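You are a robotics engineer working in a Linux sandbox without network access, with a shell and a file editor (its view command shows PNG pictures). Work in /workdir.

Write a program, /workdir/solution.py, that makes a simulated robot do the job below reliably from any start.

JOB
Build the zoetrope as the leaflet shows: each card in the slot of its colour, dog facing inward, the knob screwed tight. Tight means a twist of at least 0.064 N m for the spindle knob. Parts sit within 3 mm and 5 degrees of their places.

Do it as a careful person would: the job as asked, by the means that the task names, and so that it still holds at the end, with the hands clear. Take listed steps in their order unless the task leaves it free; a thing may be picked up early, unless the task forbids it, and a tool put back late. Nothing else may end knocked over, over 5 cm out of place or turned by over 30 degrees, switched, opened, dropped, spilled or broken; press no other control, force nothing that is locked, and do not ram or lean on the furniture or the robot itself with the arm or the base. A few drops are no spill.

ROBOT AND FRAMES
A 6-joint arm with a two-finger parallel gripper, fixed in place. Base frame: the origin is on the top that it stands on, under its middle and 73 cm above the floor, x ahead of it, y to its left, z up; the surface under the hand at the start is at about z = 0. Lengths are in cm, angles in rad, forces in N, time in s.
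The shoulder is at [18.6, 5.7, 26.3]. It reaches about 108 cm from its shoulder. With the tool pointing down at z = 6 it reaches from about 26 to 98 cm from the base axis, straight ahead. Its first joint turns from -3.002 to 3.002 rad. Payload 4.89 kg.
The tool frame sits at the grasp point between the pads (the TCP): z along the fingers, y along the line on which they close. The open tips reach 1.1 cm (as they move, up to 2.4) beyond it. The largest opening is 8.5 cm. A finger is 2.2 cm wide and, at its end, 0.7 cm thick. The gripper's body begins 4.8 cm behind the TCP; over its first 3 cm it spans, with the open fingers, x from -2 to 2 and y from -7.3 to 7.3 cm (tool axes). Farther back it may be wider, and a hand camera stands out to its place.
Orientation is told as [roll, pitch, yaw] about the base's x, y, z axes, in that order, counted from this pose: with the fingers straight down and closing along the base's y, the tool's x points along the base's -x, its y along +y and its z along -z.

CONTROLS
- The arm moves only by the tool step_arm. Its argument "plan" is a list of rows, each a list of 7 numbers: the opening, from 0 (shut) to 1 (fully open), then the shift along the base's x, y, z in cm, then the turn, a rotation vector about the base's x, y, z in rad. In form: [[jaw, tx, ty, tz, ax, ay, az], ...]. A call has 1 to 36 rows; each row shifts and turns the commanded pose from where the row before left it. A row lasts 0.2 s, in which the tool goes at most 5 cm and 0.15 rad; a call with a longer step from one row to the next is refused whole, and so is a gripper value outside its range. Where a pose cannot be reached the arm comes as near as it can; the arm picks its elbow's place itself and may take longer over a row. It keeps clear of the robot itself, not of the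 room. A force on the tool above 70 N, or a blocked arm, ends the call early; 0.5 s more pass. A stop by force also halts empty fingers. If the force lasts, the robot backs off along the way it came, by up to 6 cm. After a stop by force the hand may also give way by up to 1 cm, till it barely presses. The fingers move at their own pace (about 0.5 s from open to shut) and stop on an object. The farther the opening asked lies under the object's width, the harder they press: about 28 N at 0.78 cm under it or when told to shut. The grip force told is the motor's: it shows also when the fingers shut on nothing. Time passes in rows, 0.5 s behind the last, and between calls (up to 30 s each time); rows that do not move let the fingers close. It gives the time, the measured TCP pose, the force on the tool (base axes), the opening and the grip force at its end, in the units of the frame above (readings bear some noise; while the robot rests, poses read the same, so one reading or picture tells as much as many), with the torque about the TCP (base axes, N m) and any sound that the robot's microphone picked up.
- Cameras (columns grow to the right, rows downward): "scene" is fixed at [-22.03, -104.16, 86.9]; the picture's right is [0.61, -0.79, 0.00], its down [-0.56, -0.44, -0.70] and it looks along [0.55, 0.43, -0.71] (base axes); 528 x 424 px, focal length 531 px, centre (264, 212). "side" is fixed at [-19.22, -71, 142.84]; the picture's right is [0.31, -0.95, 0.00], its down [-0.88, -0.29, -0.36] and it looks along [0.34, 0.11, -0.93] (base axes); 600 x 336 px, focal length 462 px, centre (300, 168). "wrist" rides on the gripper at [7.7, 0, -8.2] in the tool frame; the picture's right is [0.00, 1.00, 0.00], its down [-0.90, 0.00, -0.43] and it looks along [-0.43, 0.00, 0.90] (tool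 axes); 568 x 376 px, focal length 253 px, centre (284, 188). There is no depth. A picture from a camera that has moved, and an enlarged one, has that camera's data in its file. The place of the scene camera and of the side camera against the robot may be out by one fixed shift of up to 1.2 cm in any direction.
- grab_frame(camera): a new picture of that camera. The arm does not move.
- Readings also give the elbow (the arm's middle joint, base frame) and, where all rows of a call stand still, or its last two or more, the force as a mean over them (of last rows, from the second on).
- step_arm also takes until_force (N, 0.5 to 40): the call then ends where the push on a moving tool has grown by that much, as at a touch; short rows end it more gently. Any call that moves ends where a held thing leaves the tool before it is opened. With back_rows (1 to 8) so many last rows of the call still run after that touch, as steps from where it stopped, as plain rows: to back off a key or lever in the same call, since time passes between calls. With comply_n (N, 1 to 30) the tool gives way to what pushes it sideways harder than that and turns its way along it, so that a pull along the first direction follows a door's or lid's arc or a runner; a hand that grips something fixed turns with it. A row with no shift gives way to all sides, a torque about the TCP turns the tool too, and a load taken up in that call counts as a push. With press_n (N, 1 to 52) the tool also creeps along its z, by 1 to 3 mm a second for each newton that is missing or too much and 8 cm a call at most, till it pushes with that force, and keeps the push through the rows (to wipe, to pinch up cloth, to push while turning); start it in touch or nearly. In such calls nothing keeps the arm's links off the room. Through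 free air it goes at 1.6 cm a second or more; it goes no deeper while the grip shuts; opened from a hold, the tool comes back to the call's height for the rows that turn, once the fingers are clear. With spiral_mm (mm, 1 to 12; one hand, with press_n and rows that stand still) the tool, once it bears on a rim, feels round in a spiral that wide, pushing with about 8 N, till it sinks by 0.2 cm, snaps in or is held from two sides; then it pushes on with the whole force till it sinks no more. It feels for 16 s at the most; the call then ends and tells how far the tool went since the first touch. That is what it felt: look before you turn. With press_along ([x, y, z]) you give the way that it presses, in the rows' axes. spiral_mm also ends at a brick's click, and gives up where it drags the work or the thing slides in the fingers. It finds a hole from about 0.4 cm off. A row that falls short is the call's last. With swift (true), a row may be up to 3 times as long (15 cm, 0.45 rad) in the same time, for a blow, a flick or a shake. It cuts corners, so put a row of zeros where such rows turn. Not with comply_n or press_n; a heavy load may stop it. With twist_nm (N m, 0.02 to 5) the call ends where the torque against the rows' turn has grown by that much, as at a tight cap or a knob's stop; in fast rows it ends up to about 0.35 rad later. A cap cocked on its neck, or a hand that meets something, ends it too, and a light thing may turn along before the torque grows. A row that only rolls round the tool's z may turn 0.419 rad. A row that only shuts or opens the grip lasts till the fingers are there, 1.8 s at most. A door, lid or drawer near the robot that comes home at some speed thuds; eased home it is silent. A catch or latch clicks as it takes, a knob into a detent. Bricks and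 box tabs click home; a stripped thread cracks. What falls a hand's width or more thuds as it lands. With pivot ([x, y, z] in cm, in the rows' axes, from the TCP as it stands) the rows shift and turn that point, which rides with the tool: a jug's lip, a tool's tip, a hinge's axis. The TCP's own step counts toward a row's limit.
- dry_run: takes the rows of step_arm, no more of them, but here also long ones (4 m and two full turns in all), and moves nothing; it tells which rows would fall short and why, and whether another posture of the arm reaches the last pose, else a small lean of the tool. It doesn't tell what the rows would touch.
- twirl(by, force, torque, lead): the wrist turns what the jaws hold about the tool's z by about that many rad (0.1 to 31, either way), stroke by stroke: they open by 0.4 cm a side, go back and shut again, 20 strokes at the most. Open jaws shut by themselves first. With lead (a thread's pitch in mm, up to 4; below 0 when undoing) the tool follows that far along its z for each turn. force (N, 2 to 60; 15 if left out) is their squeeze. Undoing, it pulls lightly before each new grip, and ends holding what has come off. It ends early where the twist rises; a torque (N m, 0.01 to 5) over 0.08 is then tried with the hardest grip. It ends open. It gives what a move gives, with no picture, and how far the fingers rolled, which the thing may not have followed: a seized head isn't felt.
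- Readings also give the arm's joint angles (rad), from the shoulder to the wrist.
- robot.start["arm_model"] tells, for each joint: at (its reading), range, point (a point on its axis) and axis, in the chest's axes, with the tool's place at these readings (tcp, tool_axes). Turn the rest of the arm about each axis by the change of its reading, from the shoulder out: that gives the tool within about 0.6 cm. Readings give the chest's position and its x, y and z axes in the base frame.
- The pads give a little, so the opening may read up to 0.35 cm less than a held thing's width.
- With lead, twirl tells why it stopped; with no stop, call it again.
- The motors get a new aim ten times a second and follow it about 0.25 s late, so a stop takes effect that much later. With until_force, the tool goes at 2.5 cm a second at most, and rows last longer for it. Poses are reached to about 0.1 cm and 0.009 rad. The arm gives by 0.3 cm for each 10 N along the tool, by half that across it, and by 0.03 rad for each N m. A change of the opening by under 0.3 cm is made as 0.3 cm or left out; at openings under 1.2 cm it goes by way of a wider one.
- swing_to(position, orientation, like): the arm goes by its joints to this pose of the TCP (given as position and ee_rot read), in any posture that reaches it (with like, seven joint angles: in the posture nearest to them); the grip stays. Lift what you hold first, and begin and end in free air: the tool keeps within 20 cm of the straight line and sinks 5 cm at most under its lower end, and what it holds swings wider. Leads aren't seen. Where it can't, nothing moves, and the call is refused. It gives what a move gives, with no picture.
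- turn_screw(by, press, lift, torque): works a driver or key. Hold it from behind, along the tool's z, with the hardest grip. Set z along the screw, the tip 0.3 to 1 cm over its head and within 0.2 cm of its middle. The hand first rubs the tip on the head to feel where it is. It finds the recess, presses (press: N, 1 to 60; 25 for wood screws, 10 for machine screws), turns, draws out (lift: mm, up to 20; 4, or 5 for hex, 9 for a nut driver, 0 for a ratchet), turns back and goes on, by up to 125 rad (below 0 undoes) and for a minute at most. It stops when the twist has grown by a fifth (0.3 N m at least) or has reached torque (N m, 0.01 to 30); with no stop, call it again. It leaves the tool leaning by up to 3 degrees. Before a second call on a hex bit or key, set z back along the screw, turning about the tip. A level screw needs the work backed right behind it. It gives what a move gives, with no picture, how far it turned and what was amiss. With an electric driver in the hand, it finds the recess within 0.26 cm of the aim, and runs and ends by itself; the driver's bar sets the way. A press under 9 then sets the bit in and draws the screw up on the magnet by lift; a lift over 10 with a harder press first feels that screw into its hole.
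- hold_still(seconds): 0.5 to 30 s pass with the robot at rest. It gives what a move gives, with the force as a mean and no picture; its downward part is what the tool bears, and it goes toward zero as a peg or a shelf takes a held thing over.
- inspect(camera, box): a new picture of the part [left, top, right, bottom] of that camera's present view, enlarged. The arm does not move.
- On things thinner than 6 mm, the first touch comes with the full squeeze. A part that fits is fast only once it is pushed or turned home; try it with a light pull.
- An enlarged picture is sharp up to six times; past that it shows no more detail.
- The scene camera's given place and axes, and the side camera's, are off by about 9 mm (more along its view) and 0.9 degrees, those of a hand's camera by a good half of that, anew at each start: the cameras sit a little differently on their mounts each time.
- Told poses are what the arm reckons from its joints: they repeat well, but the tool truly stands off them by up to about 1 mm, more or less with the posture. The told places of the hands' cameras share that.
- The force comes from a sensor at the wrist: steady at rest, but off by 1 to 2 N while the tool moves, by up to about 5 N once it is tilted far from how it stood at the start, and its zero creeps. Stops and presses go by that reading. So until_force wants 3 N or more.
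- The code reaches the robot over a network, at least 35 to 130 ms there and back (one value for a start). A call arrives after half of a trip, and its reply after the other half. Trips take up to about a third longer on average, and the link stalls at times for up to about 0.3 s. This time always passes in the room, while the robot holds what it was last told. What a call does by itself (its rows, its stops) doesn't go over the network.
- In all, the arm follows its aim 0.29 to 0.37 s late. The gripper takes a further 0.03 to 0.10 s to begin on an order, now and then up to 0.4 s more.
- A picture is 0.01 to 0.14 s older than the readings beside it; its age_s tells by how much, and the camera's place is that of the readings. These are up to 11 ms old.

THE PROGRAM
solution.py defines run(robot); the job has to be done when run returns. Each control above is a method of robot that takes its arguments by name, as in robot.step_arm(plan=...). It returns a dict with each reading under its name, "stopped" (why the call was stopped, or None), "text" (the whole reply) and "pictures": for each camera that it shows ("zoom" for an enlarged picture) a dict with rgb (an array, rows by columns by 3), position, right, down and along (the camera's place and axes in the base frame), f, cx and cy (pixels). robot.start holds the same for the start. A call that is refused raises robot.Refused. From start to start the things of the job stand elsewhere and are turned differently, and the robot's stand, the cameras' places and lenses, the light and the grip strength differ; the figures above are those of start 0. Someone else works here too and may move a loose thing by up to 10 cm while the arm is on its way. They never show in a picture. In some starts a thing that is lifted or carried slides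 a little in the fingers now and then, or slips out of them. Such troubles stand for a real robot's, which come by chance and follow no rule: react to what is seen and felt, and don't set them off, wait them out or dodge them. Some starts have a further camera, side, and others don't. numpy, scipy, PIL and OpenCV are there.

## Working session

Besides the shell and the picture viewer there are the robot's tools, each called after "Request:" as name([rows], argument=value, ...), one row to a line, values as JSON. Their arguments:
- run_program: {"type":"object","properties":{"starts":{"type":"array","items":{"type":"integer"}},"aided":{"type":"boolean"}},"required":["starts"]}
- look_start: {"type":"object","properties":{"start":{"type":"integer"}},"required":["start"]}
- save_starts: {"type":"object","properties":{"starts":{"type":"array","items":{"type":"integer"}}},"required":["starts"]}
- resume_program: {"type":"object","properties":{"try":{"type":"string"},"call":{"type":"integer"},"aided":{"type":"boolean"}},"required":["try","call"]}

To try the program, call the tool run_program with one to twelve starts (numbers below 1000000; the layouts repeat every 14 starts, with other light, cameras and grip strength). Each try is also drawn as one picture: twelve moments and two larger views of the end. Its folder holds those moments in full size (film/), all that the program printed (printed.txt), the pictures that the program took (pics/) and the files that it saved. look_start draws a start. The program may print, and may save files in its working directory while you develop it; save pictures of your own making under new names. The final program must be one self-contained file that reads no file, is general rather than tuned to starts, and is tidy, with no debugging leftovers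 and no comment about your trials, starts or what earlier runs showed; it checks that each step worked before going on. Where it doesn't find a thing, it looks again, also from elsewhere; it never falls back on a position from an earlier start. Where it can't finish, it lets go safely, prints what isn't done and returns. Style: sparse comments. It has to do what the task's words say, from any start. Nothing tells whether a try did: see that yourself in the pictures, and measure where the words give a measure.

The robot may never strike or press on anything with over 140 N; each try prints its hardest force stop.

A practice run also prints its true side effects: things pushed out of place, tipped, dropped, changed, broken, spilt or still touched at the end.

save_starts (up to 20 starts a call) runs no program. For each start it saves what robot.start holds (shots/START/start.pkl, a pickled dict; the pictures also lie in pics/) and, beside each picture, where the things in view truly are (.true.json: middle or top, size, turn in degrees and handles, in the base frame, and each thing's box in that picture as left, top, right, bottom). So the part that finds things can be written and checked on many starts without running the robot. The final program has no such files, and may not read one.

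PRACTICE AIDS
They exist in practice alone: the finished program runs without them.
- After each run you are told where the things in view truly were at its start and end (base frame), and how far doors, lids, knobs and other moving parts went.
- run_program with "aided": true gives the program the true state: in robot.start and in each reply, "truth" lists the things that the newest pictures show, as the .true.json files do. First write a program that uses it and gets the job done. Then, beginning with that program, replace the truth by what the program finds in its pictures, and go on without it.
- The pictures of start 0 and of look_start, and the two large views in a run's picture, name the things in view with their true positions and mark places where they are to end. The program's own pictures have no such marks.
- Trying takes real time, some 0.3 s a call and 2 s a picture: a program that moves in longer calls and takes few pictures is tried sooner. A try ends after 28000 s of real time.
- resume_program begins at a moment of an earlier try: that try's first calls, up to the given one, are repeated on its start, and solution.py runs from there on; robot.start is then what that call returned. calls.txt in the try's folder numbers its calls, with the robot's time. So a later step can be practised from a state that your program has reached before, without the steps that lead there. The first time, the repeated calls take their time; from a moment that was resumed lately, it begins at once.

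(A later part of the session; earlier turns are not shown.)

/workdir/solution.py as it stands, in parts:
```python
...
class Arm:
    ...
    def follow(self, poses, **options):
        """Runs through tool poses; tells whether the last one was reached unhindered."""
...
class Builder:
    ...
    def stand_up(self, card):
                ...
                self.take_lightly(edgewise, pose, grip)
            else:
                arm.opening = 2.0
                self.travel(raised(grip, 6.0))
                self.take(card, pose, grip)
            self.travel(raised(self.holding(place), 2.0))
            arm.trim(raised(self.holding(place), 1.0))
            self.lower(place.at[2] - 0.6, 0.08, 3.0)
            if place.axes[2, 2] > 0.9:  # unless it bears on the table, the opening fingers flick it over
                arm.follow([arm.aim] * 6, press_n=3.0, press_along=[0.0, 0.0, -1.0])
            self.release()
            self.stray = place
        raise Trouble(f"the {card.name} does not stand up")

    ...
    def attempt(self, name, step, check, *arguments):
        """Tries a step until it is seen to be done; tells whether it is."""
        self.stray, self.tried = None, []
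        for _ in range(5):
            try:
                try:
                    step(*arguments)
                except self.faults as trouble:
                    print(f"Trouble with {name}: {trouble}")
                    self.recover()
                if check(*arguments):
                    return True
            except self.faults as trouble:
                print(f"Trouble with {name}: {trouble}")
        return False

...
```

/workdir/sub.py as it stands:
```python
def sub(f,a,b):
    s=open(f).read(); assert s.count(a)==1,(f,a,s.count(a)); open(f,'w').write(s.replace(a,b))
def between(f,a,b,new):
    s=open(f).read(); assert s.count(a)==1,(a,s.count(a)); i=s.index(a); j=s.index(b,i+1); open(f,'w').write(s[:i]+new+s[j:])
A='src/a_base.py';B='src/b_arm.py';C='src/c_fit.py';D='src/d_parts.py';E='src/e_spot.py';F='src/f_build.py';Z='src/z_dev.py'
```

```bash
cd /workdir && cat > /tmp/ed.py <<'EOF'
from sub import *
sub(F, '''            if place.axes[2, 2] > 0.9:  # unless it bears on the table, the opening fingers flick it over
                arm.follow([arm.aim] * 6, press_n=3.0, press_along=[0.0, 0.0, -1.0])
''', '')
sub(F, '''        self.stray, self.tried = None, []
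        for _ in range(5):''', '''        self.stray, self.tried = None, []
        for _ in range(8):''')
EOF
PYTHONPATH=. python /tmp/ed.py; cat src/x_drop2.py; tail -25 runs/041_start66/solution.py; sed -n '/^\[1055 /,/^\[1150 /p' runs/041_start66/dev.txt | grep -v fit | cut -c1-170
```

```text
STATE["extra"] = 4000
_rng = np.random.default_rng(int(_time.time()) % 100000)
_take = Builder.take
_dropped = {}
def take(self, part, pose, grip):
    _take(self, part, pose, grip)
    if _dropped.get(part, 0) >= DROPS.get(part.name.split()[-1], 0) or (part in CARDS and _rng.uniform() > 0.5): 
        _dropped[part] = 9
        return
    _dropped[part] = _dropped.get(part, 0) + 1
    arm = self.arm
    way = self.foot.at[:2] - pose.at[:2]
    d = way / norm(way) * _rng.choice([0, _rng.uniform(0, 1) * max(norm(way) - 9, 1)], p=[0.3, 0.7])
    goal = Pose(arm.tool.at + vec(d, 0), turn(UP * _rng.uniform(-0.3, 0.3) * (norm(d) > 0)) @ arm.tool.axes)
    arm.move(goal, 2.5)
    w = arm.width
    arm.opening = w + 0.5
    arm.follow([Pose(arm.aim.at + vec(d / max(norm(d), 1) * k * 0.8, 0), arm.aim.axes) for k in range(1, 4)])
    arm.jaws(0.0)
    print("DROPPED", part.name, "from", pose.at, "at", arm.tool.at)
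    raise Trouble("it slipped out of the fingers")
Builder.take = take
def recover(self):
    part = self.part
    _recover(self)
    if part:
        self.overlook(self.arm.tool.at); LOG[-1][3]["drop"] = part.name
        for t in STATE.get("last", []):
            if norm(np.array(t["centre"][:2]) - self.arm.tool.at[:2]) < 20 and part.name.split()[-1] in t["name"] and "rack" not in t["name"] and (t["tilt"] > 4 or part not in CARDS): print("   NOTE after", part.name, "|", t["name"], t["centre"], t["tilt"])
Builder.recover = recover
    arm = self.arm
    way = self.foot.at[:2] - pose.at[:2]
    d = way / norm(way) * _rng.choice([0, _rng.uniform(0, 1) * max(norm(way) - 9, 1)], p=[0.3, 0.7])
    goal = Pose(arm.tool.at + vec(d, 0), turn(UP * _rng.uniform(-0.3, 0.3) * (norm(d) > 0)) @ arm.tool.axes)
    arm.move(goal, 2.5)
    w = arm.width
    arm.opening = w + 0.5
    arm.follow([Pose(arm.aim.at + vec(d / max(norm(d), 1) * k * 0.8, 0), arm.aim.axes) for k in range(1, 4)])
    arm.jaws(0.0)
    print("DROPPED", part.name, "from", pose.at, "at", arm.tool.at)
    raise Trouble("it slipped out of the fingers")
Builder.take = take
def recover(self):
    part = self.part
    _recover(self)
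    if part:
        self.overlook(self.arm.tool.at); LOG[-1][3]["drop"] = part.name
        for t in STATE.get("last", []):
            if norm(np.array(t["centre"][:2]) - self.arm.tool.at[:2]) < 20 and part.name.split()[-1] in t["name"] and "rack" not in t["name"] and (t["tilt"] > 4 or part not in CARDS): print("   NOTE after", part.name, "|", t["name"], t["centre"], t["tilt"])
Builder.recover = recover

DROPS = {"washer": 2, "card": 1}
FAULTS = (Trouble,)
def _fk(self): self.tight = True
Builder.fit_knob = _fk
[1055 1532s]    fallen (array([ 16.49, -29.31,   4.01]), array([-0., -0.,  1.]))
[1067 1551s]  > take red card [ 16.5  -29.32   0.05] [ 16.49 -29.32   7.37]
[1077 1566s]    lifted 0.27 34.8
[1081 1571s]      hold change [-0.1  -0.    1.12] [ 0.  -0.1  0. ] w 0.27
[1081 1571s]      truth picture card [0.   0.08 0.07] tilt 0 mine 0.1
[1088 1584s]      lower 6.8 True 6.88 [-0.1 -0.4 -0.2]
[1093 1592s]      lower 5.25 True 5.16 [-0.8 -0.9  0.1]
[1094 1595s]    ! ['stopped in row 11: the force on the tool changed by as much as was ask'] [38.18, -37.9, 12.93] F [-0.5, -0.2, 0.9] w 0.27
[1094 1595s]      lower 3.75 False 4.48 [-0.5 -0.2  0.9]
[1101 1600s]    card check 0 [-0.05  0.21  0.02]
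[1101 1600s]  > set_card 1
[1104 1604s]    located orange card [ 34.82 -62.15   1.6 ] 61
[1116 1616s]  > take orange card [ 34.75 -62.11   1.61] [ 34.75 -62.11   8.93]
[1126 1631s]    lifted 0.27 34.9
[1128 1634s]    ! ['heard: thud'] [34.75, -62.15, 24.04] F [-0.5, -0.1, -1.0] w 0.81
[1129 1636s] DROPPED orange card from [ 34.75 -62.11   1.61] at [ 34.75 -62.15  24.04]
[1129 1636s] Trouble with the orange card: it slipped out of the fingers
[1135 1642s]  > set_card 1
[1135 1642s]  > stand_up orange card
[1144 1656s]    fallen (array([ 34.76, -62.13,   5.57]), array([0., 0., 1.]))
[1155 1671s]  > take orange card [ 34.74 -62.09   1.67] [ 34.74 -62.09   8.99]
[1165 1686s]    lifted 0.27 34.2
[1169 1689s]      hold change [-0.02 -0.    0.09] [-0.    0.23  0.  ] w 0.27
[1169 1689s]      truth picture card [0.03 0.06 0.01] tilt 1 mine 0.5
[1176 1702s]      lower 6.8 True 6.91 [-0.9  0.3  0.8]
[1183 1712s]      lower 5.25 True 5.15 [-1.  -0.5  1. ]
[1184 1715s]    ! ['stopped in row 9: the force on the tool changed by as much as was aske'] [41.88, -41.46, 11.91] F [-0.8, -0.8, 0.7] w 0.27
[1184 1715s]      lower 3.76 False 4.47 [-0.8 -0.8  0.7]
[1191 1720s]    card check 1 [-0.03  0.08  0.01]
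[1191 1720s]  > set_card 2
[1197 1725s]    located yellow card [ 34.39 -23.7    1.6 ] 90
[1209 1737s]  > take yellow card [ 34.54 -23.81   1.58] [ 34.54 -23.81   8.9 ]
[1219 1752s]    lifted 0.27 34.6
[1223 1756s]      hold change [-0.   -0.    0.01] [ 0.    0.16 -0.  ] w 0.27
[1223 1756s]      truth picture card [0.06 0.12 0.01] tilt 0 mine 0.1
[1225 1762s]      lower 6.8 True 6.88 [-0.7 -1.   0.4]
[1230 1771s]      lower 5.25 True 5.35 [-1.  -0.8  0. ]
[1231 1774s]    ! ['stopped in row 13: the force on the tool changed by as much as was ask'] [42.01, -46.66, 11.87] F [-0.8, -0.4, 1.6] w 0.27
[1231 1774s]      lower 3.77 False 4.46 [-0.8 -0.4  1.6]
[1238 1779s]    card check 2 [ 0.08  0.04 -0.02]
[1238 1779s]  > set_card 3
[1241 1782s]    located green card [ 35.04 -71.48   1.6 ] 61
[1253 1794s]  > take green card [ 35.12 -71.49   1.68] [ 35.12 -71.49   9.  ]
[1258 1804s]    lifted 0.27 34.6
[1260 1806s]    ! ['heard: thud'] [35.09, -71.52, 23.96] F [-0.5, -0.7, -0.2] w 0.81
[1261 1808s] DROPPED green card from [ 35.12 -71.49   1.68] at [ 35.09 -71.52  23.95]
[1261 1808s] Trouble with the green card: it slipped out of the fingers
[1267 1814s]  > set_card 3
[1267 1814s]  > stand_up green card
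[1276 1828s]    fallen (array([ 34.99, -71.46,   5.57]), array([-0.  , -0.08,  1.  ]))
[1288 1844s]  > take green card [ 35.07 -71.49   1.59] [ 35.07 -71.49   8.91]
[1293 1854s]    lifted 0.27 34.9
[1297 1858s]      hold change [-0.07  0.    0.02] [ 0.   -0.09 -0.  ] w 0.27
[1297 1858s]      truth picture card [ 0.12  0.05 -0.01] tilt 0 mine 0.1
[1299 1864s]      lower 6.8 True 6.81 [-0.6 -0.8  0.8]
[1302 1870s]      lower 5.25 True 5.22 [-0.9 -0.4 -0.2]
[1303 1873s]    ! ['stopped in row 11: the force on the tool changed by as much as was ask'] [38.56, -50.4, 11.74] F [-1.2, -0.8, 2.1] w 0.27
[1303 1873s]      lower 3.77 False 4.43 [-1.2 -0.8  2.1]
[1310 1879s]    card check 3 [ 0.12  0.07 -0.01]
[1310 1879s]  > set_card 4
[1313 1883s]    located teal card [ 29.63 -23.68   1.6 ] 90
[1325 1895s]  > take teal card [ 29.54 -23.76   1.59] [ 29.54 -23.76   8.91]
[1335 1910s]    lifted 0.27 34.7
[1337 1913s]    ! ['heard: thud'] [31.45, -30.11, 24.06] F [-0.6, -0.1, -0.1] w 0.81
[1338 1914s] DROPPED teal card from [ 29.54 -23.76   1.59] at [ 31.45 -30.11  24.05]
[1338 1914s] Trouble with the teal card: it slipped out of the fingers
[1344 1921s]    NOTE after teal card | picture card [33.0, -21.3, 2.8] 90
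[1344 1921s]  > set_card 4
[1344 1921s]  > stand_up teal card
[1353 1934s]    fallen (array([ 32.93, -21.32,   2.78]), array([ 0.45, -0.89,  0.  ]))
[1356 1934s]    edge grip [ 32.34 -19.59   4.1 ] [ 0.44  0.3  -0.84] [ 0.   -1.48  5.59]
[1360 1934s]    clearing [ 13.72 -37.79   0.15] [ 0. -1.  0.] (-2.617993877991494, array([0.29, 0.16]))
[1360 1934s]  > take_lightly teal card [ 32.76 -25.21   2.78] [ 32.34 -19.59   4.1 ]
[1371 1964s]    lifted 5.01 19.1
[1380 1982s]    ! ['stopped in row 2: the force on the tool changed by as much as was aske'] [18.55, -35.01, 2.36] F [-1.3, -0.8, 2.1] w 5.01
[1380 1982s]      lower -0.6 False 1.31 [-1.3 -0.8  2.1]
[1392 1998s]    fallen (array([ 16.88, -35.93,   0.31]), array([-0.,  1.,  0.]))
[1393 1998s]    edge grip [ 19.72 -34.22   2.28] [-0.61 -0.36 -0.71] [-0.    1.97  7.21]
[1394 1998s]    clearing [  9.9  -55.04   0.  ] [-0. -0.  1.] (-1.5707963267948966, array([ 0.  , -0.79]))
[1394 1998s]  > take_lightly teal card [ 13.54 -37.94   0.31] [ 19.72 -34.22   2.28]
[1404 2021s]    ! ['stopped in row 17: the force on the tool changed by as much as was ask'] [19.65, -34.28, 2.09] F [-1.5, -2.0, -2.1] w 6.0
[1410 2030s]    lifted 5.01 17.7
[1417 2049s]    ! ['stopped in row 16: the force on the tool changed by as much as was ask'] [9.85, -53.07, 7.27] F [-0.1, -0.4, -1.0] w 5.01
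[1417 2049s]      lower -0.6 False -0.01 [-0.1 -0.4 -1. ]
[1429 2068s]    fallen (array([  9.8 , -59.55,   0.19]), array([-0., -1., -0.]))
[1430 2068s]    edge grip [  9.8  -62.85   2.28] [-0.    0.71 -0.71] [-0.   -2.09  7.21]
[1432 2068s]    clearing [ 17.1  -35.24   0.  ] [-0. -0.  1.] (-2.0943951023931957, array([-0.39, -0.68]))
[1432 2068s]  > take_lightly teal card [  9.79 -55.65   0.19] [  9.8  -62.85   2.28]
[1438 2087s]    ! ['stopped in row 16: the force on the tool changed by as much as was ask'] [9.79, -62.86, 2.09] F [-2.2, -1.7, 0.7] w 6.0
[1444 2095s]    ! ['stopped in row 4: the held thing left the tool; the commanded pose is '] [9.84, -63.02, 10.81] F [-2.5, -1.5, -0.4] w 4.8
[1444 2095s] Trouble with the teal card: it slipped out of the fingers
[1451 2103s]    NOTE after teal card | picture card [9.9, -60.7, 0.2] 90
[1451 2103s]  > set_card 4
[1451 2103s]  > stand_up teal card
[1460 2116s]    fallen (array([  9.77, -60.68,   0.13]), array([-0., -1., -0.]))
[1461 2116s]    edge grip [  9.79 -63.99   2.28] [-0.    0.71 -0.71] [-0.   -2.14  7.21]
[1463 2116s]    clearing [ 17.1  -35.24  -0.  ] [0. 0. 1.] (-2.0943951023931953, array([-0.39, -0.68]))
[1463 2116s]  > take_lightly teal card [  9.75 -56.78   0.13] [  9.79 -63.99   2.28]
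[1473 2141s]    ! ['stopped in row 17: the force on the tool changed by as much as was ask'] [9.76, -64.0, 2.09] F [-2.6, -1.4, 1.1] w 6.0
[1479 2150s]    lifted 5.01 17.9
[1484 2166s]    ! ['stopped in row 16: the force on the tool changed by as much as was ask'] [18.14, -33.39, 7.42] F [-1.6, -1.3, -1.3] w 5.01
[1484 2166s]      lower -0.6 False 0.06 [-1.6 -1.3 -1.3]
[1496 2183s]    fallen (array([ 17.28, -35.22,   4.16]), array([-0.,  0.,  1.]))
[1508 2198s]  > take teal card [ 17.19 -35.26   0.03] [ 17.19 -35.26   7.34]
[1514 2209s]    lifted 0.27 34.7
[1518 2212s]      hold change [-0.05  0.    0.04] [-0.   -0.16  0.  ] w 0.27
[1518 2212s]      truth picture card [0.08 0.08 0.05] tilt 0 mine 0.3
[1525 2225s]      lower 6.8 True 6.74 [-1.  -0.6  1. ]
[1531 2235s]      lower 5.25 True 5.14 [-0.6 -0.2  0.7]
[1532 2238s]    ! ['stopped in row 12: the force on the tool changed by as much as was ask'] [33.35, -50.58, 11.77] F [-0.9, -0.1, 0.7] w 0.27
[1532 2238s]      lower 3.74 False 4.46 [-0.9 -0.1  0.7]
[1539 2243s]    card check 4 [-0.02  0.18  0.04]
[1539 2243s]  > set_card 5
[1542 2246s]    located blue card [ 38.91 -64.52   1.6 ] 62
[1554 2263s]  > take blue card [ 39.01 -64.51   1.64] [ 39.01 -64.51   8.95]
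[1564 2279s]    lifted 0.27 34.1
[1568 2284s]      hold change [-0.02  0.    0.36] [ 0.   -0.12  0.  ] w 0.27
[1568 2284s]      truth picture card [ 0.05  0.06 -0.03] tilt 0 mine 0.3
[1573 2294s]      lower 6.8 True 6.92 [-1.1 -0.4  0.7]
[1580 2305s]      lower 5.25 True 5.22 [-0.5 -0.4  1.2]
[1581 2307s]    ! ['stopped in row 11: the force on the tool changed by as much as was ask'] [29.57, -47.11, 12.21] F [-0.3, -0.2, 2.5] w 0.27
[1581 2307s]      lower 3.75 False 4.51 [-0.3 -0.2  2.5]
[1588 2313s]    card check 5 [-0.02  0.09  0.01]
[1588 2313s]  > set_card 6
[1591 2315s]    located purple card [ 30.71 -69.     1.6 ] 61
[1603 2332s]  > take purple card [ 30.71 -69.02   1.62] [ 30.71 -69.03   8.94]
[1612 2347s]    lifted 0.27 33.7
[1616 2353s]      hold change [-0.04  0.    0.05] [ 0.   -0.02 -0.  ] w 0.27
[1616 2353s]      truth picture card [ 0.05  0.05 -0.04] tilt 0 mine 0.4
[1623 2366s]      lower 6.8 True 6.73 [-1.  -0.2  0.3]
[1629 2375s]      lower 5.25 True 5.27 [-0.7 -0.3  1.5]
[1630 2377s]    ! ['stopped in row 5: the force on the tool changed by as much as was aske'] [29.32, -41.84, 12.4] F [-1.4, -1.0, 1.6] w 0.27
[1630 2377s]      lower 3.76 False 5.11 [-1.4 -1.   1.6]
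[1637 2382s]    card check 6 [-0.02  0.03  0.02]
[1637 2382s]  > set_card 7
[1655 2395s]    located pink card [ 34.32 -31.98   1.6 ] 90
[1667 2407s]  > take pink card [ 34.44 -31.95   1.66] [ 34.44 -31.95   8.98]
[1677 2423s]    lifted 0.27 34.6
[1681 2427s]      hold change [-0.04  0.    0.04] [-0.    0.11 -0.  ] w 0.27
[1681 2427s]      truth picture card [ 0.03  0.01 -0.01] tilt 0 mine 0.1
[1685 2436s]      lower 6.8 True 6.71 [-0.2 -0.2  0.2]
[1687 2441s]      lower 5.25 True 5.2 [-0.7  0.4  0.8]
[1688 2444s]    ! ['stopped in row 10: the force on the tool changed by as much as was ask'] [32.8, -38.13, 11.92] F [-1.1, 0.0, 0.9] w 0.27
[1688 2444s]      lower 3.76 False 4.53 [-1.1  0.   0.9]
[1695 2454s]    card check 7 [-0.    0.01  0.02]
[1695 2454s]  > set_ring
[1701 2461s]    located ring [ 48.5  -17.04   0.  ] 0
[1702 2461s]    grip (array([ 52.07, -10.85,   2.59]), -0.01, array([0., 0.]))
[1705 2465s]  > take ring [ 48.53 -16.98   0.  ] [ 52.1  -10.79   2.59]
[1713 2478s]    lifted 1.83 39.6
[1714 2478s]      hold change [ 0.  -0.1 -0. ] [ 1.04 -0.66 -0.  ] w 1.83
[1714 2478s]      truth rim ring [0.08 0.1  0.01] tilt 0 mine 1.2
[1719 2484s]      hold change [-0.2   0.08  0.29] [ 1.41  7.46 -0.06] w 1.8
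[1719 2484s]      truth rim ring [0.03 0.03 0.54] tilt 7 mine 7.2
[1726 2497s]    ! ['stopped in row 23: the force on the tool changed by as much as was ask'] [42.78, -43.35, 14.56] F [-1.0, 0.3, 0.8] w 1.8
[1726 2497s]      lower 11.35 False 11.43 [-1.   0.3  0.8]
[1726 2497s] ring at 11.430362893375571
[1733 2503s]    ring check [-0.25 -0.09 -0.07] [-0.6  0.4] 0.7062937062937062
[1733 2503s] The zoetrope is built.
[1734 2504s] cpu 63
```

```bash
cd /workdir && ls && wc -l src/*.py && cat mk.sh && ls runs | tail -20
```

```text
col.py
data.py
dev.txt
final_v1.py
geoload.py
h_rel.txt
h_stand.txt
lay.py
logload.py
lv.py
mk.sh
mont.py
pics
pv.py
res.py
runs
shots
show.py
solution.py
src
start0
sub.py
summ.sh
t1.py
t2.py
t3.py
t_cal.py
t_cal2.py
t_card.py
t_check.py
t_col.py
t_drag.py
t_edge.py
t_fall.py
t_fall2.py
t_fall3.py
t_fall4.py
t_fall5.py
t_fall6.py
t_fall7.py
t_fall8.py
t_foot.py
t_hold.py
t_hold2.py
t_hold3.py
t_lev.py
t_show.py
t_sl.py
t_slide.py
t_slot.py
t_spot.py
t_wall.py
t_wash.py
   149 src/a_base.py
   186 src/b_arm.py
   130 src/c_fit.py
   127 src/d_parts.py
   406 src/e_spot.py
   845 src/f_build.py
    69 src/x_data.py
    22 src/x_drop.py
    31 src/x_drop2.py
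    45 src/x_geo.py
   106 src/x_phys.py
    31 src/x_probe.py
    21 src/x_t.py
    25 src/x_tight.py
    83 src/z_dev.py
  2276 total
#!/bin/bash
cd /workdir; cat src/a_base.py src/b_arm.py src/c_fit.py src/d_parts.py src/e_spot.py src/f_build.py > solution.py
if [ "$1" = final ]; then sed -i '/  # dev$/d' solution.py; else cat src/z_dev.py >> solution.py; fi
python -c "import ast;ast.parse(open('solution.py').read())"; python -m pyflakes solution.py 2>/dev/null | head
043_start101
043_start102
043_start103
043_start104
043_start105
043_start106
043_start107
043_start108
043_start109
043_start110
043_start111
044_start100
044_start109
045_start100
046_start100
047_start100
048_start100
049_start71
050_start71
051_start71
```

```bash
cd /workdir && cat src/f_build.py
```

```text
SURVEY_HEIGHT, LOOK_HEIGHT = 34.0, 22.0
ROLLS = np.linspace(-2.85, 2.85, 21)
LEANS = (0.0, 0.12, 0.24, 0.36, 0.45, 0.52)
FLAT = (1, 1, 0, 0, 0, 0)
PROBES = np.array([(0.0, 0.0)] * 2 + [size * heading(a * PI / 3) for size in (0.09, 0.17) for a in (0, 3, 1, 4, 2, 5)])


def grip_pose(part, point, yaw, lean=0.0):
    """The tool gripping a part whose underside is at `point`, leaning in the plane of the pads."""
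    axes = attitude(yaw, heading(yaw) * lean)
    corner = 0.0 if part is WASHER else max(0.0, 1.1 * math.sin(abs(lean)) - (0.5 if part is KNOB else 0.0))
    return Pose(point + UP * (part.tips + corner) - axes[:, 2] * tip_reach(part.width), axes)


def either_way(grip):
    return [grip, grip.nudged([0, 0, 0, 0, 0, PI])]


def edge_grips(pose, angle, height=CARD_TALL - 1.7):
    """The tool on the long edges of a card, at an angle to its length; no pad reaches into the table."""
    for side, yaw in itertools.product((1, -1), (PI / 2, -PI / 2)):
        grip = pose * Pose(UP * height, turn([side * angle, 0.0, 0.0]) @ attitude(yaw))
        grip = grip.nudged([0, 0, 0.5 - tip_reach(2 * CARD_HALF), 0, 0, 0])
        tips = grip.world(box((-1.1, 1.1), (-3, 3), (tip_reach(2 * CARD_HALF),)))
        grip = raised(grip, max(0.0, 0.04 - tips[:, 2].min()))
        if -grip.axes[2, 2] > 0.65 and grip.world(hand_points(2 * CARD_HALF))[:, 2].min() > -0.5:
            yield grip


def face_grips(pose):
    """The tool on the faces of a card that stands on any edge or corner."""
    normal, corners = pose.axes[:, 1], pose.world(CARDS[0].hull())
    if abs(normal[2]) > 0.66:
        return []
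    down, centre = -uphill(pose), corners.mean(0)
    depth = ((corners - centre) @ down).min() + 2.2 - tip_reach(CARD_THICK)
    return either_way(Pose(centre + depth * down, np.column_stack([np.cross(normal, down), normal, down])))


def uphill(pose):
    """The steepest way up in the plane of a card or of the pads."""
    way = UP - pose.axes[:, 1] * pose.axes[2, 1]
    return way / norm(way)


def set_down_pose(grip):
    """How a card that the tool holds at `grip` is put on the table: upright if possible, else so as to lie flat."""
    if -grip.axes[2, 2] > 0.65:
        axes = np.eye(3)
    elif abs(grip.axes[0, 1]) > 0.5:
        axes = turn([-math.copysign(PI / 2, grip.axes[1, 2]), 0.0, 0.0])
    else:
        axes = attitude(0.0, (0.0, 0.45)) @ grip.axes.T
    corners = CARDS[0].hull() @ axes.T
    return Pose(-vec(corners.mean(0), corners[:, 2].min()), axes)


class Builder:
    def __init__(self, robot):
        self.robot, self.arm = robot, Arm(robot)
        self.faults = (Trouble, robot.Refused, ValueError, ArithmeticError, cv2.error)
        self.bench = self.foot = self.wheel = None
        self.part = self.held = self.origin = None
        self.top, self.brought, self.stray, self.tried = 9.7, set(), None, []
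        self.knob_on, self.turned, self.tight = False, 0.0, False

    # Moving about

    def lowest(self, tool):
        """The height of the lowest point of the hand and what it holds."""
        points = hand_points(0.0)
        if self.part:
            points = np.vstack([points, self.held.world(self.part.hull())])
        return float(tool.world(points)[:, 2].min())

    def clear(self, tool):
        """A pose, raised if need be to pass over everything, even if the held part slides."""
        slide = self.part.tall - self.part.tips if self.part else 0.0
        return raised(tool, max(0.0, self.top + 1.3 + slide - self.lowest(tool)))

    def within_reach(self, tool):
        """A pose to look from, shifted as far as the arm needs."""
        arm, (yaw, lean) = self.arm, yaw_and_lean(tool.axes)
        for back in (0.0, 2.0, 4.0, 6.0, 9.0, 12.0, 0.0):
            xy = tool.at[:2] - back * arm.strain(tool.at)
            pose = arm.pose(xy, tool.at[2], arm.roll(xy, yaw), lean)
            if arm.can_reach([pose]):
                break
        return pose

    def headroom(self, tools):
        if self.bench is None or self.bench.walls is None:
            return 0.0
        points = hand_points(max(self.arm.opening, self.arm.width))
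        if self.part:
            points = np.vstack([points, self.held.world(self.part.hull())])
        return self.bench.headroom(np.vstack([tool.world(points) for tool in tools]))

    def travel(self, goal):
        arm, above = self.arm, self.clear(goal)
        arm.rise(self.clear(arm.tool).at[2])
        lift = self.headroom(arm.path(above, 2.0)) if norm(goal.at[:2] - arm.tool.at[:2]) > 8 else 0.0
        if lift and arm.can_reach([raised(arm.tool, lift), raised(above, lift)]):
            print("   lift", lift)  # dev
            arm.rise(arm.tool.at[2] + lift)
            above = raised(above, lift)
        arm.go(above, 2.5 if self.part else 4.0)
        if above.at[2] > goal.at[2] + 0.05 and not arm.sink(goal.at[2], 0.5, 7.0):
            raise Trouble("the hand met something on its way down")

    def obstacles(self, xy, spare):
        points = [self.bench.obstacles(xy, spare)]
        if self.wheel:
            points.append(self.wheel.world(drum(TURNTABLE.radius, 1.0, TURNTABLE.tall, 48)))
            points += [(self.wheel * slot(CARDS.index(card))).world(CARD_TOP) for card in self.brought]
        return np.vstack(points)

    def choose(self, options, most=40):
        """The cheapest of (cost, poses) that the arm can run through; grips that were tried in vain come last."""
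        def tried(pose):
            return any(norm(pose.at - old.at) < 0.5 and pose.axes[:, 1] @ old.axes[:, 1] > 0.9 for old in self.tried)

        for _, poses in sorted(options, key=lambda option: (tried(option[1][0]), option[0]))[:most]:
            if self.arm.can_reach([way for pose in poses for way in (self.clear(pose), pose)]):
                return poses
        return None

    # Finding things

    def find_foot(self):
        arm = self.arm
        views = [View(picture) for picture in self.robot.start["pictures"].values()]
        arm.come_forward(SURVEY_HEIGHT)
        for angle in (-0.7, 0.0, -1.2, 0.6, 1.2):
            seen = [sighting for view in views for sighting in spot_foot(view, arm.axis, 100)]
            for _, pose in sorted(seen, key=lambda a: -sum(score for score, b in seen if norm(a[1].at - b.at) < 6))[:3]:
                self.foot = pose
                if self.refind_foot(SURVEY_HEIGHT):
                    return
            views = []
            for roll in (-2.1, 0.0, 2.1):
                arm.move(arm.pose(arm.axis + 48 * heading(angle), SURVEY_HEIGHT + 4, roll))
                views.append(arm.look())
            views += self.fixed_views()
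        raise Trouble("the foot is nowhere to be seen")

    def fixed_views(self):
        cameras = [name for name in self.robot.start["pictures"] if name != "wrist"]
        return [View(self.robot.grab_frame(camera=name)["pictures"][name]) for name in cameras]

    def refind_foot(self, z=LOOK_HEIGHT + 4):
        for roll in (0.0, 2.1, -2.1):
            view = self.overlook(self.foot.at, z, roll)
            if self.wheel:
                seen = spot_turntable(view, self.foot.at, 20, TURNTABLE_SEAT)
            else:
                seen = spot_foot(view, self.foot.at, 20)
            if seen:
                self.foot = standing(seen[0][1].at)
                self.wheel = self.wheel and seen[0][1]
                return True
        return False

    def calibrate(self):
        """Finds how the hand camera sits, from pictures of the foot taken from all round."""
        arm, foot, mount, views = self.arm, self.foot, self.arm.mount, []
        for roll, z, aside in ((0, 26, 0), (0, 12.5, 0), (1.4, 12.5, 0), (1.4, 30, 10), (1.4, 30, -10), (2.8, 26, 0),
                               (2.8, 12.5, 0), (-1.4, 30, 10), (-1.4, 30, -10), (-1.4, 12.5, 0), (-2.8, 12.5, 0)):
            yaw = arm.mid_yaw(foot.at) + roll
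            xy = foot.at[:2] + 2 * heading(yaw) + aside * heading(yaw + PI / 2)
            self.travel(self.within_reach(arm.pose(xy, z, arm.roll(xy, yaw))))
            views.append(arm.look(foot.world(drum(8.2, 0, 1))))
            if not any(norm(pose.at - foot.at) < 3 for _, pose in spot_foot(views[-1], foot.at, 14)):
                raise Trouble("the foot has moved")

        def placed(x):
            for view in views:
                view.eye = view.tool * mount.nudged(x[:6])
            return Pose(foot.at + vec(x[6:8], 0), np.diag([1 + x[8], 1 + x[8], 1]))

        x = np.zeros(9)
        for reach in (1.5, 0.7, 0.3, 0.15, 0.1):
            pose = placed(x)
            marks = [trace(view, pose, foot_shape(view.eye.at - pose.at), reach) for view in views]

            def misfits(d):
                moved = placed(d)
                return [edge_misfit(view, moved, m) for view, m in zip(views, marks)]

            spread = [0.5] * 3 + [0.01] * 3 + [2, 2, 0.005]
            x = solve(lambda d: np.concatenate(misfits(d)), x, spread, max(reach / 3, 0.02))
        if min(np.sum(np.abs(r) < 0.15) / max(m[3], 1) for r, m in zip(misfits(x), marks)) < 0.7:
            raise Trouble("the pictures of the foot do not agree")
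        arm.mount, self.foot = mount.nudged(x[:6]), standing(placed(x).at)

    def prepare(self):
        if self.foot is None or not self.refind_foot():
            self.find_foot()
        self.calibrate()
        self.bench = Bench(self.foot.at)
        self.survey()

    def survey(self):
        for roll in (-2.35, -0.8, 0.8, 2.35):
            self.note(self.overlook(self.foot.at, SURVEY_HEIGHT, roll))
        for view in self.fixed_views():
            self.note(view)

    def note(self, view):
        """Records the loose parts that a picture shows."""
        for z in (1.0, 4.0, SPINDLE_TOP + 1.5):
            view.block(self.foot.world(drum(1.8, z, 0.0)))
        if self.wheel:
            view.block(self.wheel.world(drum(8.0, 0.0, self.top - TURNTABLE_SEAT if self.top > 10 else TURNTABLE.tall)))
        return self.bench.note(view)

    def overlook(self, xy, z=LOOK_HEIGHT, roll=0.0):
        """A wide picture of a place, from above it or as near as the arm gets."""
        arm, xy = self.arm, np.array(xy[:2])
        start = self.bench.inward(xy) if self.bench else xy
        home = arm.axis + 58 * heading(float(np.clip(bearing(start - arm.axis), -1.2, 1.2)))
        for at in np.linspace(start, home, 2 + int(norm(home - start) / 3)):
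            pose = arm.pose(at, z, roll if norm(at - xy) < 5 else arm.roll(at, bearing(xy - at) + roll / 5))
            if arm.can_reach([pose]):
                break
        if not self.part:
            arm.opening = FULL_OPENING
        lifted = raised(pose, self.headroom([pose]))
        self.travel(lifted if lifted.at[2] > z and arm.can_reach([lifted]) else pose)
        return self.look()

    def look(self, points=None):
        view = self.arm.look(points)
        if self.part:
            view.block((self.arm.tool * self.held).world(self.part.hull(0.25)))
        return view

    def search(self, part):
        """Looks about until a part is sighted: by its fellows, round the foot, then farther out."""
        fellows = list(filter(None, map(self.bench.best, CARDS))) if part in CARDS else []
        for pose in fellows:
            self.note(self.overlook(pose.world([0, 7 * np.sign(pose.local(self.foot.at)[1]), 0]), LOOK_HEIGHT + 4))
            if self.bench.best(part):
                return
        self.bench.false = []
        self.survey()
        for distance in (20, 36):
            for angle in np.arange(8) * PI / 4 + bearing(self.arm.outward(self.foot.at)):
                xy = self.foot.at[:2] + distance * heading(angle)
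                if not self.bench.best(part) and self.bench.openness(xy, 9) > 0.45:
                    self.note(self.overlook(xy, 30.0, self.arm.roll(xy, angle)))
        if not self.bench.best(part):
            raise Trouble(f"the {part.name} is nowhere to be seen")

    def locate(self, part):
        """Where a loose part stands now, to within a few millimetres."""
        for _ in range(6):
            if not self.bench.best(part):
                self.search(part)
            guess = self.bench.best(part)
            for side in (1, -1):
                if part in CARDS:
                    beside = guess.world([0, 7 * side * np.sign(guess.local(self.foot.at)[1]), 0])
                    view = self.overlook(beside, LOOK_HEIGHT + 2)
                else:
                    view = self.overlook(guess.at, LOOK_HEIGHT, 1.0 - side)
                self.bench.forget(part, guess)
                near = [s[2] for s in self.note(view) if s[0] is part and norm(s[2].at - guess.at) < 13]
                if near:
                    return min(near, key=lambda pose: norm(pose.at - guess.at))
        raise Trouble(f"the {part.name} is not where it seemed to be")

    def measure(self, part, rough):
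        """The exact pose of a round part under the hand, or None if it is not there."""
        view = self.look(rough.world(part.hull(1.0)))
        if part is TURNTABLE:
            match, rough = dial(view, rough)
            guesses = [rough.nudged([x, y, 0, 0, 0, a]) for x, y, a in grid((0.4, 0.1), (0.4, 0.1), (0.08, 0.02))]
            rough = likeliest(view, part.shape, guesses)
            pose, quality = fit([view], part.shape, rough, (1, 1, 0.03, 0, 0, 0.1), (0.2, 0.1, 0.06))
            return pose if match > 0.7 and quality > 0.5 else None
        results = {}
        for kind in (COLLAR, KNOB) if part in (COLLAR, KNOB) else (part,):
            guesses = [rough.nudged([x, y, 0, 0, 0, 0]) for x, y in grid((1.04, 0.08), (1.04, 0.08))]
            guess = likeliest(view, kind.shape, guesses)
            results[kind] = fit([view], kind.shape, guess, FLAT, (0.3, 0.15, 0.1))
        kind = max(results, key=lambda k: results[k][1])
        pose, quality = results[kind]
        if kind is not part and quality > 0.55:
            self.bench.rule_out(part, pose)
        return pose if kind is part and quality > 0.55 else None

    def measure_stand(self):
        """Measures the foot, or the turntable on it, under the hand; tells whether it is there."""
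        if self.wheel:
            pose = self.measure(TURNTABLE, self.wheel)
        else:
            view = self.look(self.foot.world(drum(7.5, 0, 1)))
            pose, quality = fit([view], foot_shape, self.foot, FLAT, (0.8, 0.4, 0.2, 0.1))
            pose = pose if quality > 0.6 else None
        if pose:
            self.foot, self.wheel = standing(pose.at), self.wheel and pose
        return pose is not None

    def view_stand(self, pose_for):
        """Takes the hand to `pose_for()` and measures the stand from there, finding it anew if it has moved."""
        for _ in range(3):
            self.travel(pose_for())
            if self.measure_stand():
                return
            if not self.refind_foot():
                break
        raise Trouble("the foot is not to be made out")

    # Taking and holding

    def leanings(self, spots, leans=LEANS):
< truncated lines 320-545 >
...     self.knob_on, self.origin = True, None
        self.screw()

    def stroke(self, angle, step, **options):
        """Turns the hand clockwise about the spindle; gives how far it got."""
        arm, before = self.arm, yaw_and_lean(self.arm.tool.axes)[0]
        rows = max(1, min(36, int(angle / step)))
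        arm.follow([swung(arm.aim, self.foot.at, -step * k) for k in range(1, rows + 1)], **options)
        return (before - yaw_and_lean(arm.tool.axes)[0] + 0.3) % (2 * PI) - 0.3

    def screw(self):
        arm, limit = self.arm, self.turned + 70
        while self.turned < limit:
            room = arm.roll(arm.tool.at, yaw_and_lean(arm.tool.axes)[0]) + 2.5
            if room > 0.5:
                self.turned += self.stroke(room, 0.14, press_n=3.0, press_along=[0.0, 0.0, -1.0], twist_nm=0.08)
                self.check_hold()
                if arm.reply["stopped"] and self.tighten():
                    break
                continue
            self.part = None
            arm.jaws(KNOB.width + 1.3)
            arm.trim(arm.pose(self.foot.at, arm.tool.at[2], 2.6))
            arm.jaws(0.0)
            self.part = KNOB
            self.check_hold()
        else:
            raise Trouble("the knob does not get tight")
        print("turned", self.turned, self.underside())  # dev
        if self.turned < 20:
            raise Trouble("the knob binds before it is home")
        self.tight = True
        self.release()

    def tighten(self):
        """Turns on gently until the knob is home; tells whether it holds the twist asked for."""
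        twists = []
        while len(twists) < 9 and not (len(twists) > 1 and min(twists[-2:]) > 0.17):
            self.stroke(0.04, 0.04)
            twists.append(self.arm.reply["torque"][2])
        print("twists", twists)  # dev
        return np.mean(twists[-3:]) > 1.5 * TIGHT

    # Cards

    def measure_card(self, card, rough):
        """The exact pose of a card, from a picture of either face, or None if it is not there."""
        arm, views = self.arm, []
        yaw = rough.yaw + (PI if abs(arm.roll(rough.at, rough.yaw)) > PI / 2 else 0)
        spots = [rough.at + vec(2.2 * heading(yaw) + 3.3 * side * heading(yaw + PI / 2), 12.0 - card.tips)
                 for side in (1, -1)]
        for choices in self.leanings([(rough.at, yaw)]):
            planned = self.choose([(0, [grip_pose(card, spot, yaw, lean) for spot in spots]) for _, _, lean in choices])
            if planned:
                break
        else:
            raise Trouble(f"the {card.name} is out of reach")
        arm.opening = 2.4
        for tool in planned:
            self.travel(tool)
            views.append(arm.look(rough.world(box((-4, 4), (-1.5, 1.5), (2, CARD_TALL)))))
        pose = fit_card(card, views, rough)
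        if not pose:
            return None
        light = {}
        for view in views:
            side = np.sign(pose.local(view.eye.at)[1])
            face = pose.world(box(np.linspace(-2, 2, 7), (side * CARD_THICK / 2,), np.linspace(2.5, 5.8, 7)))
            light[side] = np.percentile(view.sample(view.project(face))[:, 1], 70)
        if len(light) < 2 or max(light.values()) < 1.5 * min(light.values()):
            return None
        pose = pose if light[1] > light[-1] else pose.nudged([0, 0, 0, 0, 0, PI])
        return Pose(pose.at, turn(UP * pose.yaw) @ turn([0.0, -math.asin(pose.axes[2, 0]), 0.0]))

    def find_card(self, k):
        """The exact pose of a card, which is first stood up if it has fallen; or None."""
        card = CARDS[k]
        pose = self.measure_card(card, self.wheel * slot(k)) if card in self.brought else None
        if not pose and not self.stray:
            rough = self.locate(card)
            pose = self.measure_card(card, rough)
            self.stray = None if pose else rough
        if not pose:
            self.stray = self.stand_up(card)
            pose = self.stray and self.measure_card(card, self.stray)
        return pose

    def stand_up(self, card):
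        """Moves a stray card until it stands upright; gives its pose, or None if it is not seen."""
        arm = self.arm
        edgewise = Part(card.name, band_shape, None, CARD_HALF, CARD_TALL, 2 * CARD_HALF, CARD_TALL - 2.4)
        for _ in range(8):
            xy = self.stray.world(UP * CARD_TALL / 2)
            views = [self.overlook(xy, LOOK_HEIGHT, roll) for roll in (-2.1, 0.0, 2.1)]
            for view in views:
                view.block(self.wheel.world(TURNTABLE.hull()))
            pose = fit_fallen_card(card, views, xy)
            print("   fallen", pose and (pose.world(UP * 3.9), pose.axes[2]))  # dev
            if not pose or pose.axes[2, 2] > 0.997:
                return pose and standing(pose.at, pose.at[2], pose.yaw)
            for view in views:
                self.note(view)
            self.bench.forget(card, pose, self.bench.HALF)
            self.bench.vacate(pose.world(card.hull(0.8)))
            self.stray, grip = pose, self.plan_stray_grip(pose)
            place = self.plan_clearing(pose.inverse() * grip, xy)
            if abs(grip.axes[:, 1] @ pose.axes[:, 0]) > 0.5:
                self.take_lightly(edgewise, pose, grip)
            else:
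                arm.opening = 2.0
                self.travel(raised(grip, 6.0))
                self.take(card, pose, grip)
            self.travel(raised(self.holding(place), 2.0))
            arm.trim(raised(self.holding(place), 1.0))
            self.lower(place.at[2] - 0.6, 0.08, 3.0)
            self.release()
            self.stray = place
        raise Trouble(f"the {card.name} does not stand up")

    def plan_stray_grip(self, pose):
        """The clearest grip on a fallen card; one that can stand it up at once is preferred."""
        obstacles, options = self.obstacles(pose.world(UP * CARD_TALL / 2), 5.5), []
        grips = [(0.0, 2 * CARD_HALF + 1.0, grip) for angle in (0.0, 0.4, PI / 4) for grip in edge_grips(pose, angle)]
        grips += [(1.0, 2 * CARD_HALF + 1.0, grip) for angle in (0.6, PI / 4, 1.2, PI / 2, 1.9)
                  for height in (4.6, 3.2, 6.1, 1.7) for grip in edge_grips(pose, angle, height)]
        for cost, opening, grip in grips + [(1.0, 2.0, grip) for grip in face_grips(pose)]:
            hand, inside = hand_points(opening), pose.inverse() * grip
            rest = set_down_pose(inside)
            if (rest * inside).world(hand)[:, 2].min() > -0.5:
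                cost += 3 * (1 - rest.axes[2, 2]) + 6 * (1 + grip.axes[2, 2])
                options.append((cost + crowding(grip, hand, obstacles), [grip]))
        chosen = self.choose(options)
        if not chosen:
            raise Trouble("it lies where it cannot be taken")
        return chosen[0]

    def plan_clearing(self, grip, near):
        """Where on the bare table a card so gripped can be stood, or else laid to be taken anew."""
        cells, rest, hand = self.bench.cells, set_down_pose(grip), hand_points(2 * CARD_HALF + 1.0)
        handicaps = 0.7 * self.arm.awkwardness(cells) + 0.04 * np.linalg.norm(cells - near[:2], axis=-1)
        for xy in itertools.islice(self.bench.clearings(handicaps), 10):
            obstacles, options = self.obstacles(xy, 0.0), []
            for yaw in np.arange(12) * PI / 6:
                place = standing(xy, 0.0, yaw) * rest
                tools = [place * grip] + (list(edge_grips(place, PI / 4)) if abs(rest.axes[2, 1]) > 0.9 else [])
                if self.headroom(tools) < 2 and min(clearance(tool, hand, obstacles) for tool in tools) > 1.5:
                    options.append((max(abs(self.arm.roll(xy, yaw_and_lean(tool.axes)[0])) for tool in tools), tools))
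            chosen = self.choose(options)
            if chosen:
                return chosen[0] * grip.inverse()
        raise Trouble("there is no room to set a card down")

    def plan_card(self, card, pose, place):
        """A grip on a card with which the arm can both take it and set it in."""
        for choices in self.leanings([(pose.at, pose.yaw), (pose.at, pose.yaw + PI)]):
            options = []
            for _, yaw, lean in choices:
                grip = grip_pose(card, pose.world(UP * card.tips) - UP * card.tips, yaw, lean)
                poses = [grip, raised(grip, self.top + 4.2 - pose.at[2]), place * pose.inverse() * grip]
                options.append((max(abs(self.arm.roll(p.at, yaw_and_lean(p.axes)[0])) for p in poses), poses))
            chosen = self.choose([option for option in options if option[0] < self.arm.roll_limit - 0.05])
            if chosen:
                return chosen[0]
        return None

    def view_wheel(self, axes=None, z=16.0):
        """Measures the turntable with the camera about over its middle."""
        def tool():
            pose = self.clear(Pose(UP * z, self.arm.pose(self.foot.at, 0).axes if axes is None else axes))
            eye, ray = pose.world(self.arm.mount.at), pose.axes @ [-0.15, 0.0, 1.0]
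            aimed_at = eye - ray * (eye[2] - TURNTABLE_SEAT) / ray[2]
            return self.within_reach(Pose(pose.at + vec(self.foot.at - aimed_at, 0), pose.axes))

        self.view_stand(tool)

    def spin(self, k):
        """Turns the turntable a little by its rim at an empty slot."""
        arm = self.arm
        self.view_wheel()
        place = self.wheel * slot(k)
        yaw = place.yaw + (PI if abs(arm.roll(place.at, place.yaw)) > PI / 2 else 0)
        grip = Pose(vec(place.world([0, -0.1, 0]), TURNTABLE_SEAT + 1.3 + tip_reach(2.0)), attitude(yaw))
        arm.opening = 3.6
        self.travel(raised(grip, 1.5))
        arm.trim(raised(grip, 1.5))
        if not arm.sink(grip.at[2], 0.3, 5.0) or abs(arm.jaws(1.8) - 1.9) > 0.4:
            raise Trouble("the fingers did not get hold of the turntable's rim")
        angle = math.copysign(0.36, arm.roll(place.at, yaw))
        arm.follow([swung(arm.aim, self.foot.at, angle * t) for t in np.linspace(0.1, 1, 10)], until_force=12.0)
        self.wheel = swung(self.wheel, self.foot.at, angle)
        self.release()
        self.view_wheel()

    def set_card(self, k):
        arm, card = self.arm, CARDS[k]
        self.top = TURNTABLE_SEAT + SLOT_FLOOR + CARD_TALL
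        for _ in range(4):
            pose = self.find_card(k)
            grip = pose and self.plan_card(card, pose, self.wheel * slot(k))
            if grip:
                break
            if pose:
                self.spin(k)
        else:
            raise Trouble(f"found no way to take the {card.name}")
        arm.opening = 2.0
        self.travel(raised(grip, card.tall - card.tips + 1.0))
        self.take(card, pose, grip)
        mouth = TURNTABLE_SEAT + SLOT_TOP
        for tried, (x, y) in enumerate(PROBES[:10]):
            self.view_wheel(self.holding(self.wheel * slot(k)).axes)
            self.measure_hold(knocked=tried > 0)
            place = (self.wheel * slot(k)).nudged([1.5 * x, y, 0, 0, 0, 0])
            arm.trim(self.clear(self.holding(place)))
            self.brought.add(card)
            if self.lower(mouth + 0.7, 0.5, 4.0):
                arm.trim(self.holding(raised(place, SLOT_TOP - SLOT_FLOOR + 0.6)))
                if self.lower(mouth - 0.85, 0.1, 7.0) and self.lower(place.at[2] - 1.0, 0.1, 4.0):
                    continue
            if self.underside() > mouth - 0.75:
                self.measure_hold()
            if self.underside() < mouth - 0.75:
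                return self.release()
            print(f"  the {card.name} stopped {self.underside() - place.at[2]:.1f} cm above its seat")
        raise Trouble(f"the {card.name} does not go in")

    def card_stands(self, k):
        """Whether a card is seen to be in its slot."""
        def seated(pose):
            print("   card check", k, pose and np.round(place.local(pose.at), 2))  # dev
            return pose is not None and norm(pose.at - place.at) < 0.4 and norm(rotvec(pose.axes @ place.axes.T)) < 0.08

        card, yaw = CARDS[k], (self.wheel * slot(k)).yaw
        if card not in self.brought:
            return False
        self.view_wheel(attitude(yaw + (PI if abs(self.arm.roll(self.foot.at, yaw)) > PI / 2 else 0)))
        place = self.wheel * slot(k)
        view = self.look(place.world(card.hull(1.0)))
        return seated(fit_card(card, [view], place)) or seated(self.measure_card(card, place))

    # Ring

    def set_ring(self):
        arm = self.arm
        self.view_wheel()
        self.pick(RING)
        self.measure_hold()
        yaw = self.plan_placing(RING_SEAT)
        self.travel(self.holding(standing(self.foot.at, self.top + 1.5, yaw)))
        self.measure_hold()
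        arm.trim(self.holding(standing(self.foot.at, self.top + 0.6, yaw)))
        self.lower(RING_SEAT - 0.3, 0.08, 4.0)
        print("ring at", self.underside())  # dev
        self.top = RING_SEAT + RING.tall + 0.8
        self.release()

    def ring_sits(self):
        self.view_wheel(z=24.0)
        seat = raised(self.foot, RING_SEAT)
        view = self.look(seat.world(RING.hull(1.0)))
        pose, quality = fit([view], ring_shape, seat, (1, 1, 0.5, 0.05, 0.05, 0), (0.8, 0.4, 0.2, 0.1))
        print("   ring check", np.round(pose.at - seat.at, 2), np.round(np.degrees(pose.axes[:2, 2]), 1), quality)  # dev
        return quality > 0.5 and norm(pose.at - seat.at) < 0.35

    def attempt(self, name, step, check, *arguments):
        """Tries a step until it is seen to be done; tells whether it is."""
        self.stray, self.tried = None, []
        for _ in range(8):
            try:
                try:
                    step(*arguments)
                except self.faults as trouble:
                    print(f"Trouble with {name}: {trouble}")
                    self.recover()
                if check(*arguments):
                    return True
            except self.faults as trouble:
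                print(f"Trouble with {name}: {trouble}")
        return False

    def build(self):
        steps = [("the foot", self.prepare, lambda: self.bench is not None),
                 ("the collar", self.thread, self.threaded, COLLAR, FOOT_TOP),
                 ("the first washer", self.thread, self.threaded, WASHER, COLLAR_TOP),
                 ("the turntable", self.thread, self.threaded, TURNTABLE, TURNTABLE_SEAT),
                 ("the second washer", self.thread, self.threaded, WASHER, HUB_TOP),
                 ("the knob", self.fit_knob, lambda: self.tight),
                 *[(f"the {card.name}", self.set_card, self.card_stands, k) for k, card in enumerate(CARDS)],
                 ("the ring", self.set_ring, self.ring_sits)]
        for done, step in enumerate(steps):
            if not self.attempt(*step):
                print("Not done:", ", ".join(name for name, *_ in steps[done:]))
                break
        else:
            print("The zoetrope is built.")
        with contextlib.suppress(*self.faults):
            self.arm.rise(LOOK_HEIGHT + 4)


def run(robot):
    Builder(robot).build()
```

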